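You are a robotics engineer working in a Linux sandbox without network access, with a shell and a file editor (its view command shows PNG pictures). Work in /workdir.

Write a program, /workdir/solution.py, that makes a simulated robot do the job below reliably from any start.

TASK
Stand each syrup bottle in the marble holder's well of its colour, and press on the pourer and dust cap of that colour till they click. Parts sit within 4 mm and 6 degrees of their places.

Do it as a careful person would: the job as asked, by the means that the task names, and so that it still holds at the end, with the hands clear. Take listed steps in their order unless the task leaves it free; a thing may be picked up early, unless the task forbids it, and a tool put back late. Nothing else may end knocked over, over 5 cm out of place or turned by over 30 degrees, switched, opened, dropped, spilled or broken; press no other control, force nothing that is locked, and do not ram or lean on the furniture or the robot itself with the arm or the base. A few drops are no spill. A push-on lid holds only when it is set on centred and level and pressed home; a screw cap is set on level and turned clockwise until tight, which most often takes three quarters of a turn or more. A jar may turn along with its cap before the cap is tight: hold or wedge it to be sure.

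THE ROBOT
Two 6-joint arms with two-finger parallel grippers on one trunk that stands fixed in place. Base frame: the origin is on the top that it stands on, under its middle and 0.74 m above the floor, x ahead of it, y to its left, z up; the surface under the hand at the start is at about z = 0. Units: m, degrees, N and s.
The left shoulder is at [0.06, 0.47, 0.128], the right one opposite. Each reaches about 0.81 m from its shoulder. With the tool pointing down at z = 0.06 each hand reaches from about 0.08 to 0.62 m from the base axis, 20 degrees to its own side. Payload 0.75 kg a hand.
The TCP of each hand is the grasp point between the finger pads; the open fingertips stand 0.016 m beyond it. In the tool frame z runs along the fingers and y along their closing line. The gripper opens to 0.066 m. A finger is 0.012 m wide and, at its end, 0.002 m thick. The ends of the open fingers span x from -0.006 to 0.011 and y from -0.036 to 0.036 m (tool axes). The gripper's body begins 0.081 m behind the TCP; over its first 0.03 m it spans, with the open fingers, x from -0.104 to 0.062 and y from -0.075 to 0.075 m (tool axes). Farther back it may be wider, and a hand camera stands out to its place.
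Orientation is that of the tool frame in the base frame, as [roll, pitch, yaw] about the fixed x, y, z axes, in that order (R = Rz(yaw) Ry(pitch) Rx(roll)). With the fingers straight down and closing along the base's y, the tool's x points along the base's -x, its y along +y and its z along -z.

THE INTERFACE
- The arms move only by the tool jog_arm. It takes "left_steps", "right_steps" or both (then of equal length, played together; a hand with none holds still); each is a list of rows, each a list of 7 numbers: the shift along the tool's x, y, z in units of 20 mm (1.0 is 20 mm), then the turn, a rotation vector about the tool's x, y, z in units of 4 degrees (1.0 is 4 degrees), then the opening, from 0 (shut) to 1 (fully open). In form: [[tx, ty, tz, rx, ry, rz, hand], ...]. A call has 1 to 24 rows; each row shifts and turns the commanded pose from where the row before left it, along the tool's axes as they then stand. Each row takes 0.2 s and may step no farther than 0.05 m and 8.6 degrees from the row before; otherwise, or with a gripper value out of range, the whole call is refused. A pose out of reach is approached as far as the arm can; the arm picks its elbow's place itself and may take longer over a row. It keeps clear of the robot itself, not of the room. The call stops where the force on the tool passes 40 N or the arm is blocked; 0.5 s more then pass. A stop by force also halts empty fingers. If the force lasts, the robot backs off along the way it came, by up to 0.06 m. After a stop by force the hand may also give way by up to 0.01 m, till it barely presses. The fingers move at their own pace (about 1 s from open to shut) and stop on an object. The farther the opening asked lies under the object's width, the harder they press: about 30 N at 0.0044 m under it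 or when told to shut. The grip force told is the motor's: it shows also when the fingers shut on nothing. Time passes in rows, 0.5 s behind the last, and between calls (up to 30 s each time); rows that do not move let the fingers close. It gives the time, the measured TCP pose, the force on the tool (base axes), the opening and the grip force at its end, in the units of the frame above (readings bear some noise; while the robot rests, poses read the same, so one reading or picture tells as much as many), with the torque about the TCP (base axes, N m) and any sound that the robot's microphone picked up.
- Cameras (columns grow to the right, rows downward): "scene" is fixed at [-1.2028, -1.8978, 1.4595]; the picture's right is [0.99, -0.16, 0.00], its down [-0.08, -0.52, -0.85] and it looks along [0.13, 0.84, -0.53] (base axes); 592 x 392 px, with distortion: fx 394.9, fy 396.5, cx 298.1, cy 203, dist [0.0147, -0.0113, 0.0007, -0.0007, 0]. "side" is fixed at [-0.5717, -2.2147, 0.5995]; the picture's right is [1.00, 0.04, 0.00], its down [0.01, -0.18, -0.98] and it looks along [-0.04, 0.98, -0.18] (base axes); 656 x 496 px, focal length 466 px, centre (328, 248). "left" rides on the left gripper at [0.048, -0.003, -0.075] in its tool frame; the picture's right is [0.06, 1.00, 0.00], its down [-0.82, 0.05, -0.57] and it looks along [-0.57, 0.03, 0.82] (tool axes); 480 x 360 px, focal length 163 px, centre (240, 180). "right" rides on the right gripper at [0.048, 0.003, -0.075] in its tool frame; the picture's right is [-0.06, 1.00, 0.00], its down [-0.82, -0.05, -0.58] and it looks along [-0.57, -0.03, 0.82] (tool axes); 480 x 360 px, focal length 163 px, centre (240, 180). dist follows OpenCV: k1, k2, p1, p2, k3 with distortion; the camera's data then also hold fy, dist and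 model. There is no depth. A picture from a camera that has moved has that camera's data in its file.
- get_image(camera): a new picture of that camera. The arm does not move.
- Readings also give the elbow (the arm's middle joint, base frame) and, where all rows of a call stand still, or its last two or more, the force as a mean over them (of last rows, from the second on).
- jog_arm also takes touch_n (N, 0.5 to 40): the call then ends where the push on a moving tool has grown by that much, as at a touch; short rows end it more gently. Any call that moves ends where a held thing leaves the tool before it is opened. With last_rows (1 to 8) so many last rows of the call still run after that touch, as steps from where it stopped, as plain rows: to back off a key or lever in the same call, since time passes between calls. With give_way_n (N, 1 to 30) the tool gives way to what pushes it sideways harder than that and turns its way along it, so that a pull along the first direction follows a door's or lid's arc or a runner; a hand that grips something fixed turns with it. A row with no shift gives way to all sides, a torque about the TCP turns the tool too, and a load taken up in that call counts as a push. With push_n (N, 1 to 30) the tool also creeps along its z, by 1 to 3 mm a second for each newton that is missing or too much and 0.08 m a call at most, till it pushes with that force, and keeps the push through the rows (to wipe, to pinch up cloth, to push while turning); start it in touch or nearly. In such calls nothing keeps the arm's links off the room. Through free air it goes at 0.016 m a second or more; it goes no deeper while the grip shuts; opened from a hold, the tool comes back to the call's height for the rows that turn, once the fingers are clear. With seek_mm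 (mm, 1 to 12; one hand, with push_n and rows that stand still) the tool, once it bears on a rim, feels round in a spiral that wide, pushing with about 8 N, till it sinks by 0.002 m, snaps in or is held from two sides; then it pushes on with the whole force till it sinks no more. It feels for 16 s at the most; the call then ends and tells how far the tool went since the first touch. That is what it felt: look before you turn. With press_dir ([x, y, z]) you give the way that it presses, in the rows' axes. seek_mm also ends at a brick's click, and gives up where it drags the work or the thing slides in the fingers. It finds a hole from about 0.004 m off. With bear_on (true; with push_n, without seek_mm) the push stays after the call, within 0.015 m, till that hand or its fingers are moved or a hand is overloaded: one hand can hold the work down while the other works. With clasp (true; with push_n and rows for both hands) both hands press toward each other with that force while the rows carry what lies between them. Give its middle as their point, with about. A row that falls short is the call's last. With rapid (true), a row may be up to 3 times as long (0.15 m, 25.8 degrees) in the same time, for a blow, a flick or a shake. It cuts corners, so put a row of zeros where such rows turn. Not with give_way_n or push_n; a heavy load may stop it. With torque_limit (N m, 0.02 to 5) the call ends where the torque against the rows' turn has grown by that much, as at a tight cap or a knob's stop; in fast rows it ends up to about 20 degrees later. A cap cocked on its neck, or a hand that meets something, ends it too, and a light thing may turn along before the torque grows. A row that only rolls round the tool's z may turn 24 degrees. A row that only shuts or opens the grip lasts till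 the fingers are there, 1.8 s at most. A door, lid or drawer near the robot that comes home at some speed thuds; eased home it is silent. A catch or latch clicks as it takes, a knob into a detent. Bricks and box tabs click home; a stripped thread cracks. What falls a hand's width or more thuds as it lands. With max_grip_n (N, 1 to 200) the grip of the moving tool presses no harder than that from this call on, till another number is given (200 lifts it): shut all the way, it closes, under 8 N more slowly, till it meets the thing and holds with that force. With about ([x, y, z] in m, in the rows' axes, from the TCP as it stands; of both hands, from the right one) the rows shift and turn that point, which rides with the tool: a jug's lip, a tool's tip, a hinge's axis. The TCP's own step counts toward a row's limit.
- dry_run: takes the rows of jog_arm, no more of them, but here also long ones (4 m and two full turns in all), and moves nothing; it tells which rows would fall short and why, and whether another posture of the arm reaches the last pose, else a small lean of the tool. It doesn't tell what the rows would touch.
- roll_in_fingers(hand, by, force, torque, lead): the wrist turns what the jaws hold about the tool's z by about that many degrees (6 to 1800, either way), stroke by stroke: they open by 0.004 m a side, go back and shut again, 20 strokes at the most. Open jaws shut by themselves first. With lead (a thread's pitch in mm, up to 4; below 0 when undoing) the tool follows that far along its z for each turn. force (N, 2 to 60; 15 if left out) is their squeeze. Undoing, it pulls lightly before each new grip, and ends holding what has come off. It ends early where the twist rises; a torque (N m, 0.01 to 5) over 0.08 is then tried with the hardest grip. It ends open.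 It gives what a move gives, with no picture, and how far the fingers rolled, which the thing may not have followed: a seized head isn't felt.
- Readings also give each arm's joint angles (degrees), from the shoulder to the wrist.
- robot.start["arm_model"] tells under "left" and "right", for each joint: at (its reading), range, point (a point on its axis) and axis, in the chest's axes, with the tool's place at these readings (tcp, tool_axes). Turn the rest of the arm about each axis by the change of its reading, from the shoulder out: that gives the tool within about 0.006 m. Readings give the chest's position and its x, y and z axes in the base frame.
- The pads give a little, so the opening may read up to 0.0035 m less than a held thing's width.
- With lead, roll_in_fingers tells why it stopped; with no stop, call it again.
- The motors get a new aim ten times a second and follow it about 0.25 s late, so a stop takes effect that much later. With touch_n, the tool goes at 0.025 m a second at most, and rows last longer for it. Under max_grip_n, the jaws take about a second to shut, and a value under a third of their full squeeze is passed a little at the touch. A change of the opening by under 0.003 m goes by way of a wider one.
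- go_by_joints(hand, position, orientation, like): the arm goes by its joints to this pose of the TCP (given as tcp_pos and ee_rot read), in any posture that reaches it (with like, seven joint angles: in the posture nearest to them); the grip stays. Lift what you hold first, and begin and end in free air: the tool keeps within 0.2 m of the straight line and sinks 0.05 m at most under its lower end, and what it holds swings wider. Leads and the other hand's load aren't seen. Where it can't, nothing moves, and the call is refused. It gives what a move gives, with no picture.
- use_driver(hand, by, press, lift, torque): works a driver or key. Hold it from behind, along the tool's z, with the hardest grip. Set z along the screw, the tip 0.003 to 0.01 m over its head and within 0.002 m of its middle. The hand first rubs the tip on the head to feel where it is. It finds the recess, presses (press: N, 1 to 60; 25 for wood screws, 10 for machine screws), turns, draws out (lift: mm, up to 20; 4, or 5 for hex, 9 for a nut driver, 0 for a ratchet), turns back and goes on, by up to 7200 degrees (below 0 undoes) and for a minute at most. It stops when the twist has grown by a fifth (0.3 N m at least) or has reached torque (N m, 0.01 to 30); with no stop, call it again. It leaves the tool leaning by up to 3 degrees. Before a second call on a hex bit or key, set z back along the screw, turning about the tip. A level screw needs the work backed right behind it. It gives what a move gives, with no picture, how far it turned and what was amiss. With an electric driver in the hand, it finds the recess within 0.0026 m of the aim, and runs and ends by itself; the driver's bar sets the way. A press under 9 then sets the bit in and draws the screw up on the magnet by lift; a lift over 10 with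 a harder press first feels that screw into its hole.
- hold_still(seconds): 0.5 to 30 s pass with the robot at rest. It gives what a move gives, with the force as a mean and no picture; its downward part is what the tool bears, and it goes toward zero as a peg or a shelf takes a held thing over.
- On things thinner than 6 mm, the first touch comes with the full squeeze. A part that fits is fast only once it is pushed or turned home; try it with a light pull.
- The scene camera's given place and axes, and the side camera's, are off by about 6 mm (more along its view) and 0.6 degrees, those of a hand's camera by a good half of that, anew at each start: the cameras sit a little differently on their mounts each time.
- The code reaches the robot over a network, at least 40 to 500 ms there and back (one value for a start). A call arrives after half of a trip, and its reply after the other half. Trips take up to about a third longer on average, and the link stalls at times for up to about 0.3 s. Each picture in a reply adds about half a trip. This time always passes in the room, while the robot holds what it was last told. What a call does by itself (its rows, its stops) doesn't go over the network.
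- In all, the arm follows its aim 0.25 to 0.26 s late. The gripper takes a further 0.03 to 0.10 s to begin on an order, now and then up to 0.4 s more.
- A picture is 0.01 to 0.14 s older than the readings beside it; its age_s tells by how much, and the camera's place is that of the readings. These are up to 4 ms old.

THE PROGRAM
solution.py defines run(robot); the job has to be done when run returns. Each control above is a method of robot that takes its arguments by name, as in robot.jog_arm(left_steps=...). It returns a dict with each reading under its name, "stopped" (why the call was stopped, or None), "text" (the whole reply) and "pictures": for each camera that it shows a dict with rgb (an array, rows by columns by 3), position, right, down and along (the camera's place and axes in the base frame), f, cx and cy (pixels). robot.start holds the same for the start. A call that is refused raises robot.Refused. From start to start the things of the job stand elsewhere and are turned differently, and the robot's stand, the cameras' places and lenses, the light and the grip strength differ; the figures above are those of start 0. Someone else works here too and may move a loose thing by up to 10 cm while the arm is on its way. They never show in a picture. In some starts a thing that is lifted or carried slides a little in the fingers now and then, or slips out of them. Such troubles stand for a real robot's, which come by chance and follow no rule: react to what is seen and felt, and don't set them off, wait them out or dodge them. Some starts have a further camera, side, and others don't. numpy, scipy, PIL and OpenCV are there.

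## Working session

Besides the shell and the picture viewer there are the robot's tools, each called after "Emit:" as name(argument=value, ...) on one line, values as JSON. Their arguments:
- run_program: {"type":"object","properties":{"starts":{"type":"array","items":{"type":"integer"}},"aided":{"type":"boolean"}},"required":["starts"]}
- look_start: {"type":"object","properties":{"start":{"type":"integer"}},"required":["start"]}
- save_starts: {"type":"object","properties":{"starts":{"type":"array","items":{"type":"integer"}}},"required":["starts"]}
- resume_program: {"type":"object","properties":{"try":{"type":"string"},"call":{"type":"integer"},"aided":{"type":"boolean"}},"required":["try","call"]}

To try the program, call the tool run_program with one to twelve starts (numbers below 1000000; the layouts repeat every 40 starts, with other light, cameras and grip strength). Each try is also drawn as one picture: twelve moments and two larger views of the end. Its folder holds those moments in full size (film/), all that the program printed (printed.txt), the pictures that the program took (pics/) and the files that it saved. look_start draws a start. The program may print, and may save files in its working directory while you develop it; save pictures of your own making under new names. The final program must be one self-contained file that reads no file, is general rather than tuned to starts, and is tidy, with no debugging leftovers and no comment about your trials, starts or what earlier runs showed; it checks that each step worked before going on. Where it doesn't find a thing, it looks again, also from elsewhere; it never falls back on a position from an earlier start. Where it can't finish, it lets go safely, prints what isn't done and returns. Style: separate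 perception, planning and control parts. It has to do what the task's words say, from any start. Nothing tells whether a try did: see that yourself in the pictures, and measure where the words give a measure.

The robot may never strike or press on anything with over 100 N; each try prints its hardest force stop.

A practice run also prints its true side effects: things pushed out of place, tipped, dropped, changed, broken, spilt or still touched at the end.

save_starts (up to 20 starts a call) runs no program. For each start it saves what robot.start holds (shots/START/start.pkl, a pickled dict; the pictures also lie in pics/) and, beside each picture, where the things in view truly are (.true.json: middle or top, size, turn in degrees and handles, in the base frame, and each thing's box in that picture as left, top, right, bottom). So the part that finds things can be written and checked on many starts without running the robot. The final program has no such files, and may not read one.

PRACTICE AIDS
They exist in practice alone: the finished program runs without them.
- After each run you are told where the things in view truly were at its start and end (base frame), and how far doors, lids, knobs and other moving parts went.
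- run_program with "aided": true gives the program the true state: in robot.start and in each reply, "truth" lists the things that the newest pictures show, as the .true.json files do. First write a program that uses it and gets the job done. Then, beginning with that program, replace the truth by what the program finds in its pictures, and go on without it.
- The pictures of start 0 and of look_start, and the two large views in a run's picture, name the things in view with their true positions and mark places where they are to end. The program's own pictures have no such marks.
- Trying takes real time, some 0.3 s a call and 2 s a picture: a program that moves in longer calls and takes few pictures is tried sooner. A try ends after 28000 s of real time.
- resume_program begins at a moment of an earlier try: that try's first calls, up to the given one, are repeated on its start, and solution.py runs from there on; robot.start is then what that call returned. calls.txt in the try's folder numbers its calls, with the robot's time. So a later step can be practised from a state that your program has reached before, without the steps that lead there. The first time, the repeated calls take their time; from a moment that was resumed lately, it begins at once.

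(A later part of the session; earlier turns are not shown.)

```bash
cd /workdir && cat src/a_geometry.py && cat src/e_plan.py
```

```text
"""Stand four syrup bottles in their wells, then press on their pourers and dust caps.

The file has five parts: geometry, perception, planning, control and the job itself.
Lengths are in metres, angles in radians, and poses are 4 x 4 matrices.
"""
import itertools
from dataclasses import dataclass, replace
from functools import cached_property

import cv2
import numpy as np
from scipy.ndimage import gaussian_filter1d
from scipy.spatial import cKDTree
from scipy.spatial.transform import Rotation

# ======================================================================================
# GEOMETRY: frames, the arms' kinematics and the shapes of the things
# ======================================================================================

DEG = np.pi / 180
UP = np.array([0.0, 0.0, 1.0])
SIDES = ("left", "right")
COLOURS = ("red", "yellow", "green", "purple")
FULL_OPENING = 0.066


def other_side(side):
    return SIDES[1 - SIDES.index(side)]


def unit(v):
    v = np.asarray(v, float)
    return v / np.maximum(np.linalg.norm(v, axis=-1, keepdims=True), 1e-12)


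def norm(v):
    return np.linalg.norm(v, axis=-1)


def turn(axis, angle):
    """Rotation matrices about the x (0), y (1) or z (2) axis, for any array of angles."""
    angle = np.asarray(angle, float)
    i, j = (axis + 1) % 3, (axis + 2) % 3
    r = np.zeros(angle.shape + (3, 3))
    r[..., axis, axis] = 1
    r[..., i, i] = r[..., j, j] = np.cos(angle)
    r[..., j, i] = np.sin(angle)
    r[..., i, j] = -np.sin(angle)
    return r


def rotation(vector):
    return cv2.Rodrigues(np.asarray(vector, float))[0]


def rotation_vector(matrix):
    return Rotation.from_matrix(matrix).as_rotvec()


def pose(position, matrix=np.eye(3)):
    position, matrix = np.asarray(position, float), np.asarray(matrix, float)
    t = np.zeros(np.broadcast_shapes(position.shape[:-1], matrix.shape[:-2]) + (4, 4))
    t[..., :3, :3], t[..., :3, 3], t[..., 3, 3] = matrix, position, 1
    return t


def inverse(t):
    return pose(-t[:3, :3].T @ t[:3, 3], t[:3, :3].T)


def carry(t, points):
    """Points given in the frame t, expressed in the frame that t is given in."""
    return np.asarray(points) @ np.swapaxes(t[..., :3, :3], -1, -2) + t[..., None, :3, 3].reshape(
        t.shape[:-2] + (1,) * (np.ndim(points) - 1) + (3,))


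def shifted(t, shift):
    return pose(t[..., :3, 3] + shift, t[..., :3, :3])


def nudged(t, step):
    """The pose moved by a six-vector: a shift, then a turn about its own origin."""
    return pose(t[:3, 3] + step[:3], rotation(step[3:6]) @ t[:3, :3])


def difference(t, origin):
    """The six-vector that nudges `origin` to `t`."""
    return np.r_[t[:3, 3] - origin[:3, 3], rotation_vector(t[:3, :3] @ origin[:3, :3].T)]


def square_up(matrix):
    u, _, vt = np.linalg.svd(matrix)
    return u @ vt


def along_axis(axis):
    """A rotation whose z is the given axis."""
    axis = unit(axis)
    swing = np.cross(UP, axis)
    return rotation(unit(swing) * np.arctan2(norm(swing), axis[2]))


def lean(t):
    """The angle of a pose's z from the vertical."""
    return np.arccos(np.clip(t[2, 2], -1, 1))


def lies(t):
    return lean(t) > 45 * DEG


def leans(t):
    return 7 * DEG < lean(t) <= 45 * DEG


def level_axis(heading):
    """Rotations whose y and z are level, with z at a heading."""
    return turn(2, heading) @ turn(1, np.pi / 2)


def rolled(t, across):
    """The pose turned about its own z till its y is as near as may be to a direction."""
    x = unit(np.cross(across, t[:3, 2]))
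    return pose(t[:3, 3], np.c_[x, np.cross(t[:3, 2], x), t[:3, 2]])


class Kinematics:
    """One arm: waist, shoulder, elbow, forearm roll, wrist pitch and wrist roll."""

    def __init__(self, model, chest):
        point = np.array(model["point"])[[1, 3, 5]] + chest
        tcp = np.array(model["tcp"]) + chest
        self.shoulder = point[0]
        self.upper, self.fore, self.hand = norm(np.diff(np.vstack([point, tcp]), axis=0))
        upper = point[1] - point[0]
        heading = np.cross(model["axis"][1], UP)
        self.crank = np.arctan2(upper @ heading, upper[2]) - model["at"][1] * DEG
        self.limits = np.array(model["range"])[[0, 1, 3, 4, 5, 6]] * DEG

    def links(self, q):
        """The elbow, the wrist, the forearm's rotation and the tool's pose."""
        waist = turn(2, q[..., 0])
        upper = waist @ turn(1, q[..., 1] + self.crank)
        fore = waist @ turn(1, q[..., 1] + q[..., 2])
        tool = fore @ turn(2, q[..., 3]) @ turn(1, q[..., 4]) @ turn(2, q[..., 5])
        elbow = self.shoulder + self.upper * upper[..., 2]
        wrist = elbow + self.fore * fore[..., 2]
        return elbow, wrist, fore, pose(wrist + self.hand * tool[..., 2], tool)

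    def tool(self, q):
        return self.links(np.asarray(q))[3]

    def joints(self, t):
        """Joint angles for tool poses, with the elbow up; NaN where the arm is too short."""
        x, y, z = np.moveaxis(t[..., :3, 3] - self.hand * t[..., :3, 2] - self.shoulder, -1, 0)
        out = np.hypot(x, y)
        cosine = (out ** 2 + z ** 2 - self.upper ** 2 - self.fore ** 2) / (2 * self.upper * self.fore)
        bend = np.arccos(np.where(abs(cosine) < 1, cosine, np.nan))
        raised = np.arctan2(out, z) - np.arctan2(self.fore * np.sin(bend),
                                                 self.upper + self.fore * np.cos(bend))
        waist = np.arctan2(y, x)
        m = np.swapaxes(turn(2, waist) @ turn(1, raised + bend), -1, -2) @ t[..., :3, :3]
        return np.stack([waist, raised - self.crank, bend + self.crank,
                         np.arctan2(m[..., 1, 2], m[..., 0, 2]), np.arccos(np.clip(m[..., 2, 2], -1, 1)),
                         np.arctan2(m[..., 2, 1], -m[..., 2, 0])], axis=-1)

    def slack(self, q):
        """How far joint angles are from a limit or a singular posture; negative when past it."""
        low = np.maximum(self.limits[:, 0] + 3 * DEG, np.array([-180, -180, 30, -160, 14, -180]) * DEG)
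        high = np.minimum(self.limits[:, 1] - 3 * DEG, np.array([180, 180, 160, 160, 180, 180]) * DEG)
        out = self.upper * np.sin(q[..., 1] + self.crank) + self.fore * np.sin(q[..., 1] + q[..., 2])
        slack = np.minimum(np.minimum(q - low, high - q).min(axis=-1), (out - 0.11) / self.fore)
        return np.nan_to_num(slack, nan=-1.0)


HOLDER_SIZE = np.array([0.320, 0.100, 0.042])
WELL_PITCH, WELL_OFFSET, WELL_RADIUS, WELL_DEPTH = 0.076, 0.011, 0.0253, 0.028
LABEL_OFFSET, LABEL_SIZE = -0.034, (0.0645, 0.0206)
STAND_SIZE, HOLE_DEPTH = np.array([0.235, 0.120, 0.026]), 0.0185
LEAFLET_SIZE, LEAFLET_SETBACK = np.array([0.420, 0.193, 0.265]), 0.135


def well_middle(colour):
    return np.array([(COLOURS.index(colour) - 1.5) * WELL_PITCH, WELL_OFFSET, HOLDER_SIZE[2]])


def label_middle(colour):
    return well_middle(colour) + [0, LABEL_OFFSET - WELL_OFFSET, 0]


def corners(size):
    """The corners of a box that stands on z = 0."""
    return np.array(list(itertools.product((-0.5, 0.5), (-0.5, 0.5), (0, 1)))) * size


def rings(profile, count=16):
    """Points round a profile of (height, radius) pairs."""
    height, radius = np.asarray(profile, float).T
    angle = np.arange(count) * 2 * np.pi / count
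    return np.stack([np.outer(radius, np.cos(angle)), np.outer(radius, np.sin(angle)),
                     np.outer(height, np.ones(count))], axis=-1).reshape(-1, 3)


@dataclass(frozen=True)
class Shape:
    """A solid of revolution that stands on z = 0, as convex profiles of (height, radius) pairs."""
    name: str
    solids: tuple
    tinted: tuple      # the profiles that bear the part's colour
    hold: float        # the height at which it is gripped
    width: float       # the opening that the gripper then reads
    weight: float      # in newtons
    seat: float        # the height of its foot, when home, over the foot of the thing that takes it
    travel: float      # how far it slides in on its way home

    @property
    def height(self):
        return self.solids[-1][-1][0]

    @property
    def radius(self):
        return max(r for solid in self.solids for _, r in solid)

    @property
    def heart(self):
        """The middle of the coloured piece."""
        return UP * (self.tinted[0][0][0] + self.tinted[0][-1][0]) / 2

    @property
    def whole(self):
        return CAP if self is SUNK_CAP else self

    def about(self, heart, attitude):
        """The pose that has this attitude and its heart at a point."""
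        return pose(heart - attitude @ self.heart, attitude)

    def both_ways(self, at):
        """A pose and, if it is a lying one, the same turned end for end about the heart."""
        return [at] + [self.about(carry(at, self.heart), turn(2, np.pi) @ at[:3, :3])] * int(lies(at))

    def at_rest(self, at):
        """The pose, quite upright or quite level, that is nearest to a given one; but a bottle may stick leaning."""
        if self is BOTTLE and leans(at):
            return at
        return self.about(carry(at, self.heart), level_axis(np.arctan2(at[1, 2], at[0, 2])) if lies(at) else np.eye(3))


CORK = ((0.0, 0.006), (0.0157, 0.0075))
COLLAR = ((0.0157, 0.0131), (0.028, 0.0131), (0.031, 0.0083))
BOSS = ((0.031, 0.0068), (0.040, 0.0068))
SPOUT = ((0.040, 0.0037), (0.062, 0.0027))
THIMBLE = ((0.0, 0.0077), (0.0245, 0.0077), (0.027, 0.0053))
BODY = ((0.0, 0.024), (0.085, 0.024), (0.104, 0.012))
NECK = ((0.104, 0.012), (0.125, 0.012))
SYRUP = ((0.008, 0.021), (0.036, 0.024), (0.076, 0.024), (0.083, 0.022))
BORE, BAND, BAND_RADIUS = 0.009, (0.039, 0.073), 0.0246

BOTTLE = Shape("bottle", (BODY, NECK), (SYRUP,), 0.115, 0.0245, 1.7, HOLDER_SIZE[2] - WELL_DEPTH, WELL_DEPTH)
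POURER = Shape("pourer", (CORK, COLLAR, BOSS, SPOUT), (COLLAR, BOSS), 0.0232, 0.0253, 0.1, 0.109, 0.016)
CAP = Shape("dust cap", (THIMBLE,), (THIMBLE,), 0.016, 0.0139, 0.0, 0.040, 0.022)
SHAPES = (BOTTLE, POURER, CAP)

# The poses, from the middle of a well's mouth, of a bottle that has dropped right in or is wedged in the mouth.
LODGED = [pose(-WELL_DEPTH * UP)] + list(pose([0, 0, 0], turn(2, np.arange(0, 360, 30) * DEG))
                                         @ pose([-0.004, 0, -0.014], turn(1, 16 * DEG)))

# What stands out of a cap that has dropped into one of the stand's holes.
STUB = tuple((max(height - HOLE_DEPTH, 0.0), radius) for height, radius in THIMBLE)
SUNK_CAP = replace(CAP, solids=(STUB,), tinted=(STUB,), hold=0.008, seat=CAP.seat + HOLE_DEPTH)


@dataclass(eq=False)
class Part:
    shape: Shape
    colour: str
    base: "Part" = None      # the part that it goes on
    top: "Part" = None       # the part that goes on it
    pose: np.ndarray = None  # None while it is in a hand or not found
    done: bool = False       # whether it is in its well or on its base
    doubted: bool = False    # whether the last pictures failed to show it there
    last: np.ndarray = None  # the spot over which it was last known to be
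    attempts: int = 0
    searches: int = 0

    @property
    def stack(self):
        """The parts that bear it, from the bottle up, and itself."""
        return (self.base.stack if self.base else []) + [self]

    @property
    def in_place(self):
        return all(part.done for part in self.stack)

    @property
    def due(self):
        return not self.done and (self.base is None or self.base.in_place)

    @property
    def covered(self):
        return self.top is not None and self.top.done

    @property
    def fallen_bottle(self):
        return self.shape is BOTTLE and lies(self.pose)

    def __str__(self):
        return f"{self.colour} {self.shape.name}"


# ======================================================================================
# PLANNING: which arm takes a part, how it holds it, and the way there
# ======================================================================================

PAD = np.array([0.003, 0.0, 0.009])  # where the pads bear, in the tool frame
FINGER_ROOM = 0.026                  # how much wider than a part the fingers open,
TIGHT_ROOM = 0.011                   # and how much where it is hemmed in
HOVER = 0.032                        # how far over its goal the hand steadies itself
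COMPLIANCE = 1 / np.array([55.0, 200.0, 180.0, 13.0, 38.0, 10.0])  # of each joint, in radians per N m
TILTS = np.array([-135, -120, -105, -90, -72, -55, -45, -35, -10, 0, 10, 18, 26, 34, 42, 50, 58, 74, 90, 105, 120,
                  135]) * DEG  # of the fingers from the axis of the part in them
YAWS = np.arange(0, 360, 12) * DEG
ROLLS = np.array([0, 10, -10, 20, -20, 180, 190, 170, 200, 160]) * DEG  # about the axis of a part that lies


def surface(low, high, spacing):
    """Points on the faces of a box."""
    points = np.array(list(itertools.product(*(np.linspace(a, b, max(2, round((b - a) / spacing) + 1))
                                               for a, b in zip(low, high)))))
    return points[((points == low) | (points == high)).any(axis=1)]


FINGER = np.vstack([np.linspace(a, b, 8) for a, b in (
    ([0.009, 0.001, 0.016], [0.022, 0.024, -0.04]), ([-0.002, 0.001, 0.016], [-0.022, 0.024, -0.045]),
    ([0.009, 0.0, 0.016], [0.02, 0.002, -0.04]), ([-0.002, 0.0, 0.016], [-0.021, 0.004, -0.045]))]
    + [surface([-0.022, 0.004, -0.075], [0.028, 0.028, -0.052], 0.024)])
PALM = np.vstack([surface([-0.025, -0.075, -0.12], [0.025, 0.075, -0.081], 0.019),
                  surface([-0.104, -0.023, -0.14], [-0.04, 0.023, -0.081], 0.021),
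                  surface([0.04, -0.023, -0.125], [0.064, 0.023, -0.073], 0.021)])
LIMB_RADIUS = 0.045
KEEP_OUT = (0.0, 0.095, 0.117)  # the drum round an arm's foot that the robot does not let the hand into


def limb_points(arm, q):
    """Points along the middle of the hand, the forearm and the upper arm."""
    elbow, wrist, _, tool = arm.links(q)
    return np.stack([a + share * (b - a) for a, b, shares in (
        (wrist, tool[..., :3, 3], (0, 0.15, 0.3)), (wrist, elbow, np.arange(1, 9) / 8),
        (elbow, arm.shoulder, (0.15, 0.3, 0.45))) for share in shares], axis=-2)


def grip_poses(shape, tilts=TILTS):
    """For each tilt in the hand: the tool's pose in the frame of a part that it holds."""
    matrix = turn(1, np.pi - tilts)
    return pose(UP * shape.hold - matrix @ PAD, matrix)


def spins(at):
    """The poses, turned about its axis, in which a resting part may be gripped across their y."""
    if lies(at):
        return rolled(at, np.cross(UP, at[:3, 2])) @ pose([0, 0, 0], turn(2, ROLLS))
    return at @ pose([0, 0, 0], turn(2, YAWS))


def aligned(tool, grip, goal):
    """The pose nearest to `tool` at which a part, held at `grip`, has its foot and axis at a goal's."""
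    axis = tool[:3, :3] @ grip[:3, 2]
    swing = np.cross(axis, goal[:3, 2])
    matrix = rotation(unit(swing) * np.arctan2(norm(swing), axis @ goal[:3, 2])) @ tool[:3, :3]
    return pose(goal[:3, 3] - matrix @ grip[:3, 3], matrix)


def lookout(tool):
    """The pose from which a goal is looked at before the hand goes down to it."""
    return shifted(tool, 0.066 * UP - 0.035 * tool[..., :3, 2])
< truncated lines 375-447 >
...ld
        finger = FINGER + [0, opening / 2, 0]
        self.points = self.hand = np.vstack([finger, finger * [1, -1, 1], PALM])
        if held:
            shape, grip = held
            load = [rings(np.vstack([solid, np.mean(solid[:2], axis=0)]), 10) for solid in shape.solids]
            self.points = np.vstack([self.hand, carry(grip, np.vstack(load))])

    def clearance(self, q):
        hand = self.obstacles.distance(carry(self.rig.tool(self.side, q), self.points))
        limbs = self.obstacles.distance(limb_points(self.arm, q)) - LIMB_RADIUS
        foot = drum_distance(carry(self.arm.tool(q), self.hand) - self.arm.shoulder * [1, 1, 0], *KEEP_OUT)
        return np.concatenate([hand, limbs, foot], axis=-1).min(axis=-1)

    def costs(self, tools, pressing=False):
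        """How awkward it is to go down to each tool pose; infinite where it cannot be done."""
        stages = np.stack([tools, shifted(tools, HOVER * UP), shifted(tools, 0.055 * UP), lookout(tools)])
        q = self.rig.joints(self.side, stages)
        slack = self.arm.slack(q).min(axis=0)
        usable = (slack > 0) & (abs(q - q[0]).max(axis=(0, 2)) < 50 * DEG)
        cost, q = np.full(len(tools), np.inf), q[:, usable]
        if usable.any():
            room = self.clearance(q[[0, 1, 3]]).min(axis=0)
            arms = lever(self.arm, q[0])[2]
            bend = norm((COMPLIANCE * arms)[:, 3:]) * 10 / DEG
            cost[usable] = np.where(room < 0.002, np.inf, (
                (np.maximum(0.02 - room, 0) / 0.007) ** 2 + (np.maximum(14 - slack[usable] / DEG, 0) / 10) ** 2
                + (q[0, :, 3] / (90 * DEG)) ** 2 + (q[0, :, 5] / (140 * DEG)) ** 2
                + ((COMPLIANCE * arms ** 2).sum(axis=1) / 0.003) ** 2 + pressing * (bend / 3) ** 2))
        return cost

    def straight(self, start, tool):
        """Joint angles along the straight line from joint angles to a tool pose."""
        here = self.rig.tool(self.side, start)
        step = difference(tool, here)
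        return self.rig.joints(self.side, np.array([nudged(here, share * step) for share in np.linspace(0, 1, 9)]))

    def sweep(self, start, goal, level):
        """Joint angles from one posture to another, never lower than the line between their heights."""
        share = np.linspace(0, 1, 33)[:, None]
        q = start + share * (goal - start)
        if not level:
            return q
        tools = self.rig.tool(self.side, q)
        tools[:, 2, 3] = np.linspace(tools[0, 2, 3], tools[-1, 2, 3], len(q))
        if self.held and self.held[0] is BOTTLE:
            axes = tools[:, :3, :3] @ self.held[1][:3, 2]
            wanted = unit(axes[0] + share * (axes[-1] - axes[0]))
            tools[:, :3, :3] = Rotation.from_rotvec(np.cross(axes, wanted)).as_matrix() @ tools[:, :3, :3]
        return self.rig.joints(self.side, tools)

    def raised(self, q, height):
        """The way up from a posture to a height, drawing in where the arm is too short for it."""
        tool = self.rig.tool(self.side, q)
        inward = unit((self.arm.shoulder - tool[:3, 3]) * [1, 1, 0])
        for drawn in (0, 0.02, 0.05, 0.09):
            way = self.straight(q, shifted(tool, UP * (height - tool[2, 3]) + drawn * inward))
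            if self.smooth(way) and self.arm.slack(way[-1]) > min(0, self.arm.slack(q)):
                return way
        return None

    def smooth(self, way):
        """Whether the arm can follow the way; it may be near a limit where the way ends."""
        slack = self.arm.slack(way)
        return slack.min() > min(0, slack[0], slack[-1]) - 1 * DEG and slack.min() > -8 * DEG and (
            abs(np.diff(way, axis=0)).max() < 20 * DEG)

    def passable(self, legs, margin):
        if not all(leg is not None and self.smooth(leg) for leg in legs):
            return False
        way = np.vstack(legs)
        tools = self.rig.tool(self.side, way)
        if self.held and self.held[0] is BOTTLE:
            upright = (tools[:, 2, :3] @ self.held[1][:3, 2])
            if upright.min() < min(np.cos(15 * DEG), upright[0] - 0.02):
                return False
        room = self.clearance(way)
        ends = [room[i] - 0.003 + 0.25 * norm(tools[:, :3, 3] - tools[i, :3, 3]) for i in (0, -1)]
        return (room > np.minimum(margin, np.minimum(*ends))).all()

    def route(self, start, goal, margin=0.025):
        """The legs of the lowest clear way between two postures, or None."""
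        low = self.rig.tool(self.side, np.array([start, goal]))[:, 2, 3].min()
        for margin, height in itertools.product((margin, margin / 2), np.r_[0, np.arange(low + 0.03, 0.42, 0.03)]):
            up, down = (self.raised(q, height) if self.rig.tool(self.side, q)[2, 3] < height else np.array([q, q])
                        for q in (start, goal))
            for level in (True, False) if up is not None and down is not None else ():
                legs = [up, self.sweep(up[-1], down[-1], level), down[::-1]]
                if self.passable(legs, margin):
                    return [leg for leg in legs if abs(leg[-1] - leg[0]).max() > 1e-6]
        return None

    def detour(self, start, goal):
        """A route by way of a posture high over the table, or None."""
        tool = self.rig.tool(self.side, start)
        for radius, share, swivel in itertools.product((0.36, 0.46, 0.27), (0.5, 0.0, 1.0), (0, 0.7, -0.7)):
            bearing = start[0] + share * (goal[0] - start[0])
            heading = np.arctan2(-tool[0, 1], tool[1, 1])
            place = self.arm.shoulder * [1, 1, 0] + turn(2, bearing) @ [radius, 0, 0.3]
            via = self.rig.joints(self.side, pose(place, turn(2, bearing + swivel - heading) @ tool[:3, :3]))
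            if self.arm.slack(via) > 5 * DEG and self.clearance(via) > 0.03:
                first = self.route(start, via)
                second = first and self.route(via, goal)
                if second:
                    return first + second
        return None


@dataclass
class Move:
    """One arm's share in getting a part home: how it takes the part, and where it sets it."""
    part: Part
    side: str
    grasp: np.ndarray
    opening: float
    goal: np.ndarray  # a pose on the table, or None for the part's home
    cost: float


class Planner:
    RELAY_COST = 7.0

    def __init__(self, scene, rig):
        self.scene, self.rig = scene, rig
        self.rest = {side: self.overlook(side, 0, 0.25, 0.3) for side in SIDES}
        self.failures = []  # tool poses that went badly, to be shunned next time
        self.setbacks = []  # which arm held which part without getting it home
        self.chance = np.random.default_rng(0)

    def reach(self, side, opening, held=None, but=(), standing_on=None):
        """What an arm can do while the other one rests."""
        obstacles = Obstacles(self.scene, self.rig, side, self.rest[other_side(side)], but, standing_on)
        return Reach(self.rig, side, obstacles, opening, held)

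    def cheapest(self, side, part, at, grips, opening, pressing=False):
        """For each pose of the tool on a part: the best tool pose with the part resting at `at`, and its cost."""
        support = carry(at, rings(np.vstack(part.shape.solids)))[:, 2].min()
        tools = (spins(at) @ grips[:, None]).reshape(-1, 4, 4)
        askew = abs(tools[:, 2, 1])
        tips = carry(tools, FINGER[[0, 8]])[..., 2].min(axis=1) - askew * opening / 2
        tools = shifted(tools, np.maximum(support + 0.003 - tips, 0)[:, None] * UP)
        but = part.stack if support > 0.08 else [part]
        cost, usable = np.full(len(tools), np.inf), tools[:, 2, 2] < -np.cos(60 * DEG)
        if usable.any():
            cost[usable] = self.reach(side, opening, but=but, standing_on=support).costs(tools[usable], pressing)
        cost += (askew / 0.12) ** 2
        for failed_side, failed in self.failures:
            if failed_side == side:
                turned = norm((tools - failed)[:, :3, :3].reshape(-1, 9))
                cost += 3.0 * (norm((tools - failed)[:, :3, 3]) < 0.03) * np.exp(-(turned / 0.9) ** 2)
        best = cost.reshape(len(grips), -1).argmin(axis=1) + np.arange(len(grips)) * (len(tools) // len(grips))
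        return tools[best], cost[best]

    def grasps(self, side, part, at, opening):
        """For each tilt in the hand: the best tool pose to take a resting part with, and its cost."""
        tools, cost = self.cheapest(side, part, at, grip_poses(part.shape), opening)
        slope = np.arccos(np.clip(-tools[:, 2, 2], -1, 1))
        return tools, np.where(lies(at) | (TILTS > -40 * DEG), cost + (slope / (45 * DEG)) ** 2, np.inf)

    def settings(self, side, part, grips, goal):
        """For each pose of the tool on a part: the best tool pose to set it at a goal or at home, and its cost."""
        return self.cheapest(side, part, self.scene.home(part) if goal is None else goal, grips,
                             parting(part, goal is None), goal is None and part.shape is not BOTTLE)

    def homing(self, side, part):
        """For each tilt in the hand: the cost of putting a part home, though it may hang a little otherwise."""
        cost, usable = np.full(len(TILTS), np.inf), (TILTS > -20 * DEG) & (TILTS < 60 * DEG)
        best, worst = np.sort([self.settings(side, part, grip_poses(part.shape, TILTS[usable] + play), None)[1]
                               for play in (-3 * DEG, 3 * DEG)], axis=0)
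        cost[usable] = np.minimum(worst, best + 2 * self.RELAY_COST)
        cost += self.RELAY_COST * self.setbacks.count((side, part))
        if part.shape is BOTTLE:  # the hand's camera has to see the label to tell how the bottle hangs
            cost += np.maximum(1 - TILTS / (10 * DEG), 0) ** 2
        return cost + ((TILTS - 12 * DEG) / (28 * DEG)) ** 2

    def spots(self, part, near, side, taker):
        """Free spots on the table where one arm may stand a part for another to take it."""
        spots = self.scene.table.bare(0.035)
        spots = spots[(spots[:, 0] > 0.1) & (spots[:, 0] < 0.5)][::7]
        obstacles = self.reach(side, 0, but=[part]).obstacles
        obstacles.floor = -1
        room = np.minimum(obstacles.distance(spots + 0.02 * UP), obstacles.distance(spots + 0.08 * UP))
        score = (np.maximum(0.085 - room, 0) / 0.03) ** 2 + sum(
            ((norm((spots - self.rig.arms[s].shoulder)[:, :2]) - 0.4) / 0.11) ** 2 for s in (side, taker))
        score += norm(spots - near)
        chosen = []
        for i in np.argsort(score):
            if len(chosen) < 3 and room[i] > 0.04 and all(norm(spots[i] - spot[:3, 3]) > 0.07 for spot in chosen):
                chosen.append(pose(spots[i]))
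        return chosen

    def moves(self, part, opening):
        """The ways to move a resting part on: straight home, or to a place on the table that is better."""
        shape = part.shape
        grasps = {side: self.grasps(side, part, part.pose, opening) for side in SIDES}
        homing = {side: self.homing(side, part) for side in SIDES}

        def move(side, cost, goal):
            cost = grasps[side][1] + cost
            return Move(part, side, grasps[side][0][cost.argmin()], opening, goal, cost.min())

        def relay(goal, later):
            onward = (self.grasps(taker, part, goal, shape.width + FINGER_ROOM)[1] + later).min()
            return move(giver, self.settings(giver, part, grip_poses(shape), goal)[1] + onward + self.RELAY_COST, goal)

        moves = [move(side, homing[side], None) for side in SIDES]
        taker = min(SIDES, key=lambda side: homing[side].min())
        for giver in SIDES:
            if grasps[giver][1].min() + homing[taker].min() + self.RELAY_COST < min(m.cost for m in moves):
                spots = self.spots(part, part.pose[:3, 3], giver, taker)
                moves += [relay(spot, homing[taker]) for spot in spots]
                if lies(part.pose):  # it may have to be turned before it can be stood up
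                    later = np.minimum(homing[taker], np.where(abs(TILTS) < 60 * DEG, 2 * self.RELAY_COST, np.inf))
                    moves += [relay(shape.about(spot[:3, 3] + UP * shape.radius, attitude), later)
                              for spot in spots[:2] for attitude in level_axis(np.arange(0, 360, 45) * DEG)]
        return [m for m in moves if np.isfinite(m.cost)]

    def raisings(self, part, opening):
        """The ways to stand a fallen bottle up by its neck."""
        moves = []
        for side in SIDES:
            tools, cost = self.grasps(side, part, part.pose, opening)
            standing = shifted(tools, neck_shifts(part.pose)[-1])
            cost = cost + self.reach(side, opening, but=[part]).costs(standing) + self.RELAY_COST
            cost[abs(abs(TILTS) - 90 * DEG) > 20 * DEG] = np.inf
            moves.append(Move(part, side, tools[cost.argmin()], opening, raising(part.pose)[-1], cost.min()))
        return [m for m in moves if np.isfinite(m.cost)]

    def plan(self, part):
        """The best next move for a resting part, or None."""
        ways = self.raisings if part.fallen_bottle else self.moves
        moves = ways(part, part.shape.width + FINGER_ROOM)
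        if all(move.cost > 4 * self.RELAY_COST for move in moves):
            moves += ways(part, part.shape.width + TIGHT_ROOM)
        return min(moves, key=lambda move: move.cost, default=None)

    def viewpoints(self, side, target, count, seen=(), heights=(0.2, 0.27)):
        """Postures, as unlike each other and those `seen` as may be, that have a target in clear view."""
        rng, arm = self.chance, self.rig.arms[side]
        bearing = np.arctan2(*(target - arm.shoulder)[1::-1])
        turns = turn(2, bearing + rng.uniform(-75, 75, 500) * DEG) @ turn(1, np.pi - rng.uniform(-10, 40, 500) * DEG)
        cameras = pose([0, 0, 0], turns) @ self.rig.mount(side)
        rays = np.einsum("nij,nj->ni", cameras[:, :3, :3], rng.uniform([-0.4, -0.75, 1], [0.4, -0.35, 1], (500, 3)))
        drop = rng.uniform(*heights, 500) + cameras[:, 2, 3] - target[2]
        q = self.rig.joints(side, pose(target - cameras[:, :3, 3] + rays * (drop / rays[:, 2])[:, None], turns))
        q = q[(arm.slack(q) > 6 * DEG) & (abs(q[:, 0]) < 130 * DEG)]
        q = q[self.reach(side, FULL_OPENING).clearance(q) > 0.04] if len(q) else q
        chosen = []
        while len(chosen) < min(count, len(q)):
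            known = list(seen) + chosen
            chosen.append(q[norm(q[:, None] - known).min(axis=1).argmax() if known else norm(q[:, [3, 5]]).argmin()])
        return chosen

    def overlook(self, side, inward, radius, height, tilt=0, swivel=0):
        """A posture over the table, by its bearing from the shoulder toward the other arm, in degrees."""
        way = -DEG if side == "left" else DEG
        place = self.rig.arms[side].shoulder * [1, 1, 0] + turn(2, way * inward) @ [radius, 0, height]
        return self.rig.joints(side, pose(place, turn(2, way * (inward + swivel)) @ turn(1, np.pi - tilt * DEG)))
```

```bash
cd /workdir && cat src/g_job.py
```

```text
# ======================================================================================
# THE JOB
# ======================================================================================

# Postures that together show the whole table: see Planner.overlook.
SURVEY = ((5, 0.36, 0.28), (-30, 0.22, 0.28, -5), (40, 0.22, 0.28, -5), (105, 0.2, 0.28, -5),
          (70, 0.38, 0.28, 0, 20), (52, 0.47, 0.26, 10, -25), (28, 0.40, 0.28, 5, 10))
ATTEMPTS = 10  # how often a part is taken up at most
SEARCHES = 3   # how often in a row it is looked for in vain
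SHUT = 0.0015  # fingers that are nearer together than this hold nothing


class Job:
    def __init__(self, robot):
        self.rig, self.scene = Rig(robot.start), Scene()
        self.arms = {side: Arm(robot, self.rig, side) for side in SIDES}
        self.planner = Planner(self.scene, self.rig)
        self.target = None  # the tool pose that the present step goes down to

    # ---- getting about ----

    def travel(self, arm, goal):
        """Take an arm to a posture by a clear route, with the other arm at rest."""
        self.rest(self.arms[other_side(arm.side)])
        self.steer(arm, goal)

    def rest(self, arm):
        if abs(arm.q - self.planner.rest[arm.side]).max() > 5 * DEG:
            self.steer(arm, self.planner.rest[arm.side])

    def steer(self, arm, goal):
        reach = self.planner.reach(arm.side, max(arm.width, arm.opening), arm.held)
        legs = reach.route(arm.q, goal)
        if legs is None:
            legs = reach.detour(arm.q, goal)
        if legs is None:
            raise Mishap(f"the {arm.side} arm has no clear way")
        for leg in legs:
            arm.follow(leg, 0.02 if arm.part else 0.035)

    # ---- finding things ----

    def tour(self, arm, postures):
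        """Pictures from those of the postures that the arm gets to."""
        pictures = []

        def visit(posture):
            self.travel(arm, posture)
            if arm.opening < FULL_OPENING:
                arm.set_fingers(FULL_OPENING)
            pictures.append(arm.look())

        for posture in postures:
            self.attempt(arm, visit, posture)
        return pictures

    def look_at(self, target, count, heights=(0.2, 0.27)):
        """Pictures of a spot from several sides, taken by the nearer arm."""
        side = min(SIDES, key=lambda side: norm(self.rig.arms[side].shoulder - target))
        return self.tour(self.arms[side], self.planner.viewpoints(side, target, count, heights=heights))

    def first_look(self):
        """Pictures of the whole table, taken from high enough to need no route."""
        pictures = []

        def swing(arm, posture, look=False):
            arm.follow(np.linspace(arm.q, posture, 9))
            if look:
                pictures.append(arm.look())

        for arm in self.arms.values():
            self.attempt(arm, swing, arm, self.planner.rest[arm.side])
        for arm in self.arms.values():
            for view in SURVEY:
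                self.attempt(arm, swing, arm, self.planner.overlook(arm.side, *view), True)
            self.attempt(arm, swing, arm, self.planner.rest[arm.side])
        return pictures

    def learn_holder(self, pictures, anew=True):
        """Take the holder's pose from the pictures that show it, and calibrate the arms on it."""
        fits = [(picture, fit) for picture in pictures if (fit := sight_holder(picture, self.scene.holder_mask))]
        if not fits:
            return
        at = max((fit for _, fit in fits), key=lambda fit: fit.matched).pose
        if anew or norm((at - self.rig.holder)[:2, 3]) > 0.03:
            self.rig.place_holder(at)
        for picture, fit in fits:
            self.rig.add(picture, fit)
        self.rig.solve()
        self.scene.place_holder(self.rig.holder)

    def get_bearings(self):
        """Calibrate both arms on their fingers and on the holder, and find everything."""
        pictures = self.first_look()
        for side in SIDES:
            fingers = Picture.brightest([picture for picture in pictures if picture.side == side])
            if fit := sight_fingers(fingers):
                self.rig.add(fingers, fit, of_holder=False)
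        self.rig.solve()
        self.learn_holder(pictures)
        self.scene.map_table(pictures)
        if self.scene.holder is None:
            pictures += self.survey(thorough=True)
            self.learn_holder(pictures)
        if self.scene.holder is None:
            raise Mishap("the holder is not to be seen")
        for arm in self.arms.values():
            seen = [picture.joints for picture in pictures if picture.side == arm.side][-3:]
            middle = carry(self.scene.holder, UP * HOLDER_SIZE[2])
            more = self.tour(arm, self.planner.viewpoints(arm.side, middle, 6, seen))
            self.learn_holder(more, anew=False)
            pictures += more
        self.scene.map_table(pictures)
        self.scene.find(self.scene.parts, pictures)

    def survey(self, thorough=False):
        """Pictures of the whole table; if thorough, also from new places."""
        pictures = []
        for side, way in zip(SIDES, (1, -1)):
            pictures += self.tour(self.arms[side], [self.planner.overlook(side, *view) for view in SURVEY])
            for x, y in ((0.15, 0.05), (0.4, 0.05), (0.45, 0.35), (0.35, 0.6), (0.22, 0.3)) if thorough else ():
                pictures += self.look_at(np.array([x, way * y, 0]), 2, (0.24, 0.3))
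        return pictures

    def look_round(self, thorough=False):
        """Look over the whole table again and find what is missing or has moved."""
        pictures = self.survey(thorough)
        if not pictures:
            raise Mishap("neither arm gets to a place to look from")
        self.learn_holder(pictures)
        self.scene.map_table(pictures)
        self.scene.find([part for part in self.scene.parts
                         if not part.done and not self.scene.confirms(part, pictures)], pictures)

    def search(self, part):
        """Look for a part: first round the spot where it was last, then all over the table."""
        if part.last is not None and not part.searches:
            self.scene.find([part], self.look_at(part.last * [1, 1, 0], 3, (0.22, 0.28)))
        if part.pose is None:
            self.look_round(thorough=part.searches > 0)
        part.searches = part.searches + 1 if part.pose is None else 0

    def inspect(self, parts, pictures):
        """Check that parts are home, looking closer and then all over where that is in doubt."""
        doubtful = [part for part in parts if not self.scene.shows_home(part, pictures)]
        if doubtful:
            pictures = self.look_at(doubtful[0].pose[:3, 3], 3, (0.24, 0.3))
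            doubtful = [part for part in doubtful if not self.scene.shows_home(part, pictures)]
        if doubtful:
            pictures += self.survey()
            self.learn_holder(pictures)
        for part in parts:
            part.doubted = part in doubtful and not self.scene.shows_home(part, pictures)
            if part.doubted:
                self.scene.reconsider(part, pictures)

    # ---- taking a part ----

    def approach(self, arm, move):
        """Bring the open fingers round a part, looking at it on the way down."""
        part, pictures = move.part, []
        grip, planned = inverse(move.grasp) @ part.pose, part.pose
        self.target = move.grasp
        self.travel(arm, self.rig.joints(arm.side, lookout(move.grasp)))
        arm.set_fingers(move.opening)
        for _ in range(4):
            pictures.insert(0, arm.look())
            part.pose = self.scene.recognise(part, pictures[0])
            if (part.pose is None or norm((part.pose - planned)[:3, 3]) > 0.025
                    or part.pose[:3, 2] @ planned[:3, 2] < np.cos(20 * DEG)):
                self.target = None
                raise Mishap(f"the {part} is not as it was last seen")
            if len(pictures) > 1:
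                fit = self.scene.measure(part, [pictures[0], pictures[-1]], part.pose, 0.004, 0.002)
                part.pose = fit.pose if fit.quality > 0.55 else part.pose
            part.pose = part.shape.at_rest(part.pose)
            grasp = aligned(move.grasp, grip, part.pose)
            if len(pictures) > 1 and norm((arm.tool - grasp)[:2, 3]) < 0.0015 or len(pictures) == 4:
                break
            arm.settle(shifted(grasp, HOVER * UP), 0.001)
        if arm.lower(grasp, 6.0) > 0.004:
            raise Mishap(f"the fingers do not get down to the {part}")

    def grasp(self, arm, move, squeeze=FULL_SQUEEZE):
        self.approach(arm, move)
        arm.set_fingers(0, squeeze)
        if abs(arm.width - move.part.shape.width) > 0.003:
            arm.let_go(move.opening)
            raise Mishap(f"the fingers did not shut on the {move.part} as they should")

    def stand_up(self, arm, move):
        """Raise a fallen bottle by its neck, which pivots between the fingers, till it stands on its foot."""
        part = move.part
        self.grasp(arm, move, LIGHT_SQUEEZE)
        tools, standing = shifted(arm.tool, neck_shifts(part.pose)), raising(part.pose)[-1]
        part.pose = None
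        arm.follow(self.rig.joints(arm.side, tools), 0.007)
        arm.lower(shifted(tools[-1], -0.008 * UP), 3.0)
        part.pose = self.scene.recognise(part, self.release(arm, part, standing))

    def take(self, arm, move):
        part = move.part
        self.grasp(arm, move)
        grip = inverse(arm.tool) @ part.pose
        arm.grip = sight_gripped(arm.look(), part, shifted(grip, -carry(grip, UP * part.shape.hold) * [0, 1, 0]))
        if part.shape is SUNK_CAP:
            part.shape, arm.grip = CAP, arm.grip @ pose(-HOLE_DEPTH * UP)
        arm.part, part.pose = part, None
        for _ in range(2):  # a second lift tells whether a part that is not seen to come along is slipping out
            arm.rise(0.025)
            if self.watch(arm)[1]:
                break

    def watch(self, arm):
        """Check the part in the fingers in a new picture. Gives the picture, and whether it shows the part."""
        if arm.width < SHUT:
            raise Mishap(f"the {arm.part} has left the fingers")
        picture = arm.look()
        grip = follow_held(picture, arm.part, arm.grip)
        arm.grip = arm.grip if grip is None else grip
        picture.held = arm.held
        return picture, grip is not None

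    # ---- putting it in its place ----

    def sight_home(self, part, pictures):
        """Where the pictures, newest first, show a part's place to be."""
        base = part.base
        if base is None:
            fit = self.scene.measure_holder(pictures)
            place = well_middle(part.colour) - UP * WELL_DEPTH
            if fit.quality > 0.5:
                return shifted(fit.pose, fit.pose[:3, :3] @ place)
        else:
            fit = self.scene.measure(base, pictures, base.pose, 0.003, 0.0015, (4, 3, 2, 1.5))
            if fit.quality > 0.45:
                return pose(carry(fit.pose, UP * base.shape.height) + UP * (part.shape.seat - base.shape.height))
        self.learn_holder(pictures[:1])
        raise Mishap(f"the {base or 'holder'} is not where it was")

    def carry_to(self, arm, goal):
        """Bring the held part to the lookout over a goal or its home. Gives the tool's pose for setting it there."""
        tools, costs = self.planner.settings(arm.side, arm.part, inverse(rolled(arm.grip, [0, 1, 0]))[None], goal)
        if not np.isfinite(costs[0]):
            raise Mishap(f"the {arm.part} cannot be set there as it is held")
        self.target = tools[0]
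        self.travel(arm, self.rig.joints(arm.side, lookout(tools[0])))
        return tools[0]

    def line_up(self, arm, tool, place, hover, tolerance):
        """Steady the held part over the pose that `place` gives for new pictures. Gives the tool's pose down there."""
        pictures = [self.watch(arm)[0]]
        for _ in range(5):
            goal = place(pictures[:1] + pictures[1:][-1:])
            tool, at = aligned(tool, arm.grip, goal), arm.tool @ arm.grip
            if len(pictures) > 1 and norm((at - goal)[:2, 3]) < tolerance and norm((at - goal)[:3, 2]) < 2 * DEG:
                break
            arm.settle(shifted(tool, hover * UP))
            pictures.insert(0, self.watch(arm)[0])
        return aligned(tool, arm.grip, goal)

    def release(self, arm, part, at):
        """Let go of a part that rests at a pose. Gives a picture of it."""
        part.pose, part.last = at, at[:3, 3]
        self.scene.restack()
        arm.let_go(parting(part, part.done))
        arm.rise(0.06)
        return arm.look()

    def set_down(self, arm, goal):
        """Put the held part on the table."""
        part = arm.part
        tool = self.line_up(arm, self.carry_to(arm, goal), lambda pictures: goal, 0.02, 0.003)
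        arm.lower(shifted(tool, -0.008 * UP), 3.0)
        part.pose = self.scene.recognise(part, self.release(arm, part, goal))

    def insert(self, arm, tool):
        """Push the held part home. Gives whether it went all the way in and, if it is to click, clicked."""
        shape = arm.part.shape
        arm.sounds.clear()
        left = arm.lower(tool, 4.0)
        if left > shape.travel - 0.004:
            left = arm.bear(tool, 6.0)
        for force in () if left > shape.travel - 0.004 else (4, 8, 12) if shape is BOTTLE else (6, 10, 14, 18, 22, 26):
            if arm.clicked or left < -0.006:
                break
            left = arm.bear(tool, force)
            if shape is BOTTLE and left < 0.004:
                break
        return abs(left) < 0.006 and arm.width > SHUT if shape is BOTTLE else arm.clicked

    def put_home(self, arm):
        part = arm.part
        tool = self.carry_to(arm, None)
        ahead, aside = 0.0018 * unit(tool[:3, :2].T * [1, 1, 0])  # a camera is least sure of what lies ahead
        for offset in (0 * ahead, ahead, -ahead, 0 * ahead, aside, -aside):
            tool = self.line_up(arm, tool, lambda pictures: shifted(self.sight_home(part, pictures), offset),
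                                part.shape.travel + 0.012, 0.001)
            if self.insert(arm, tool):
                part.done = True
                return self.inspect([part], [self.release(arm, part, self.scene.home(part))])
            print(f"The {part} did not go in; lining it up again.")
            arm.rise(0.07)
        raise Mishap(f"the {part} does not go in")

    # ---- the whole ----

    def attempt(self, arm, step, *arguments):
        """Take one step. After a mishap, note what was tried and get the hand clear."""
        self.target = None
        try:
            return step(*arguments)
        except Mishap as mishap:
            print(f"Trying another way: {mishap}.")
        if self.target is not None:
            self.planner.failures.append((arm.side, self.target))
        for _ in range(3):
            try:
                if not arm.part and arm.opening == 0 and arm.width > SHUT:
                    arm.let_go(arm.width + FINGER_ROOM)
                if arm.tool[2, 3] < 0.24:
                    arm.rise(0.06)
                elif arm.part:
                    arm.set_fingers(0)
                break
            except Mishap as mishap:
                print(f"While drawing back, {mishap}.")
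        if arm.part and arm.width < SHUT:
            arm.part.last, arm.part = arm.tool[:3, 3], None

    def put_aside(self, arm):
        """Put the held part on any free spot."""
        part = arm.part
        for spot in self.planner.spots(part, part.last, arm.side, arm.side):
            for goal in [spot] + [part.shape.about(spot[:3, 3] + UP * part.shape.radius, attitude)
                                  for attitude in level_axis(np.arange(4) * np.pi / 2) if lies(arm.tool @ arm.grip)]:
                if arm.part:
                    self.attempt(arm, self.set_down, arm, goal)
        if arm.part:
            arm.lower(shifted(arm.tool, -arm.tool[2, 3] * UP), 3.0)
            self.release(arm, part, arm.tool @ arm.grip)

    def carry_out(self, move):
        arm, part = self.arms[move.side], move.part
        part.attempts, part.last = part.attempts + 1, part.pose[:3, 3]
        self.attempt(arm, self.stand_up if part.fallen_bottle else self.take, arm, move)
        for _ in range(2):
            if arm.part and move.goal is None:
                self.attempt(arm, self.put_home, arm)
            elif arm.part:
                self.attempt(arm, self.set_down, arm, move.goal)
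        if arm.part:
            self.planner.setbacks += [(arm.side, part)] * (move.goal is None)
            self.put_aside(arm)
            self.look_round()

    def next_move(self):
        """The easiest move among the parts whose turn it is, or None."""
        for shape in SHAPES:
            due = [part for part in self.scene.parts
                   if part.shape.whole is shape and part.due and part.attempts < ATTEMPTS]
            for part in due:
                while part.pose is None and part.searches < SEARCHES:
                    self.search(part)
            moves = [move for part in due if part.pose is not None and (move := self.planner.plan(part))]
            if moves:
                return min(moves, key=lambda move: move.cost)
        return None

    def work(self):
        """Move parts till all are home and an inspection bears that out, or till nothing more can be done."""
        for _ in range(3):
            while move := self.next_move():
                self.carry_out(move)
            uppermost = [part for part in self.scene.parts if part.in_place and not part.covered]
            self.inspect(uppermost, self.look_at(carry(self.scene.holder, 0.1 * UP), 3, (0.25, 0.3)))
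            if all(part.done for part in self.scene.parts):
                return
            self.look_round()

    def finish(self):
        """Leave both hands empty and clear, and tell how far the job got."""
        for arm in self.arms.values():
            if arm.part:
                self.attempt(arm, self.put_aside, arm)
            for _ in range(2):
                self.attempt(arm, self.rest, arm)
        left = [str(part) if not part.in_place else f"{part} (it went in, but is not seen there)"
                for part in self.scene.parts if not part.in_place or part.doubted and not part.covered]
        print(f"Not done: {', '.join(left)}." if left else "All parts are in their places.")


def run(robot):
    job = Job(robot)
    try:
        job.get_bearings()
        job.work()
    except Mishap as mishap:
        print(f"Giving up: {mishap}.")
    finally:
        job.finish()
```

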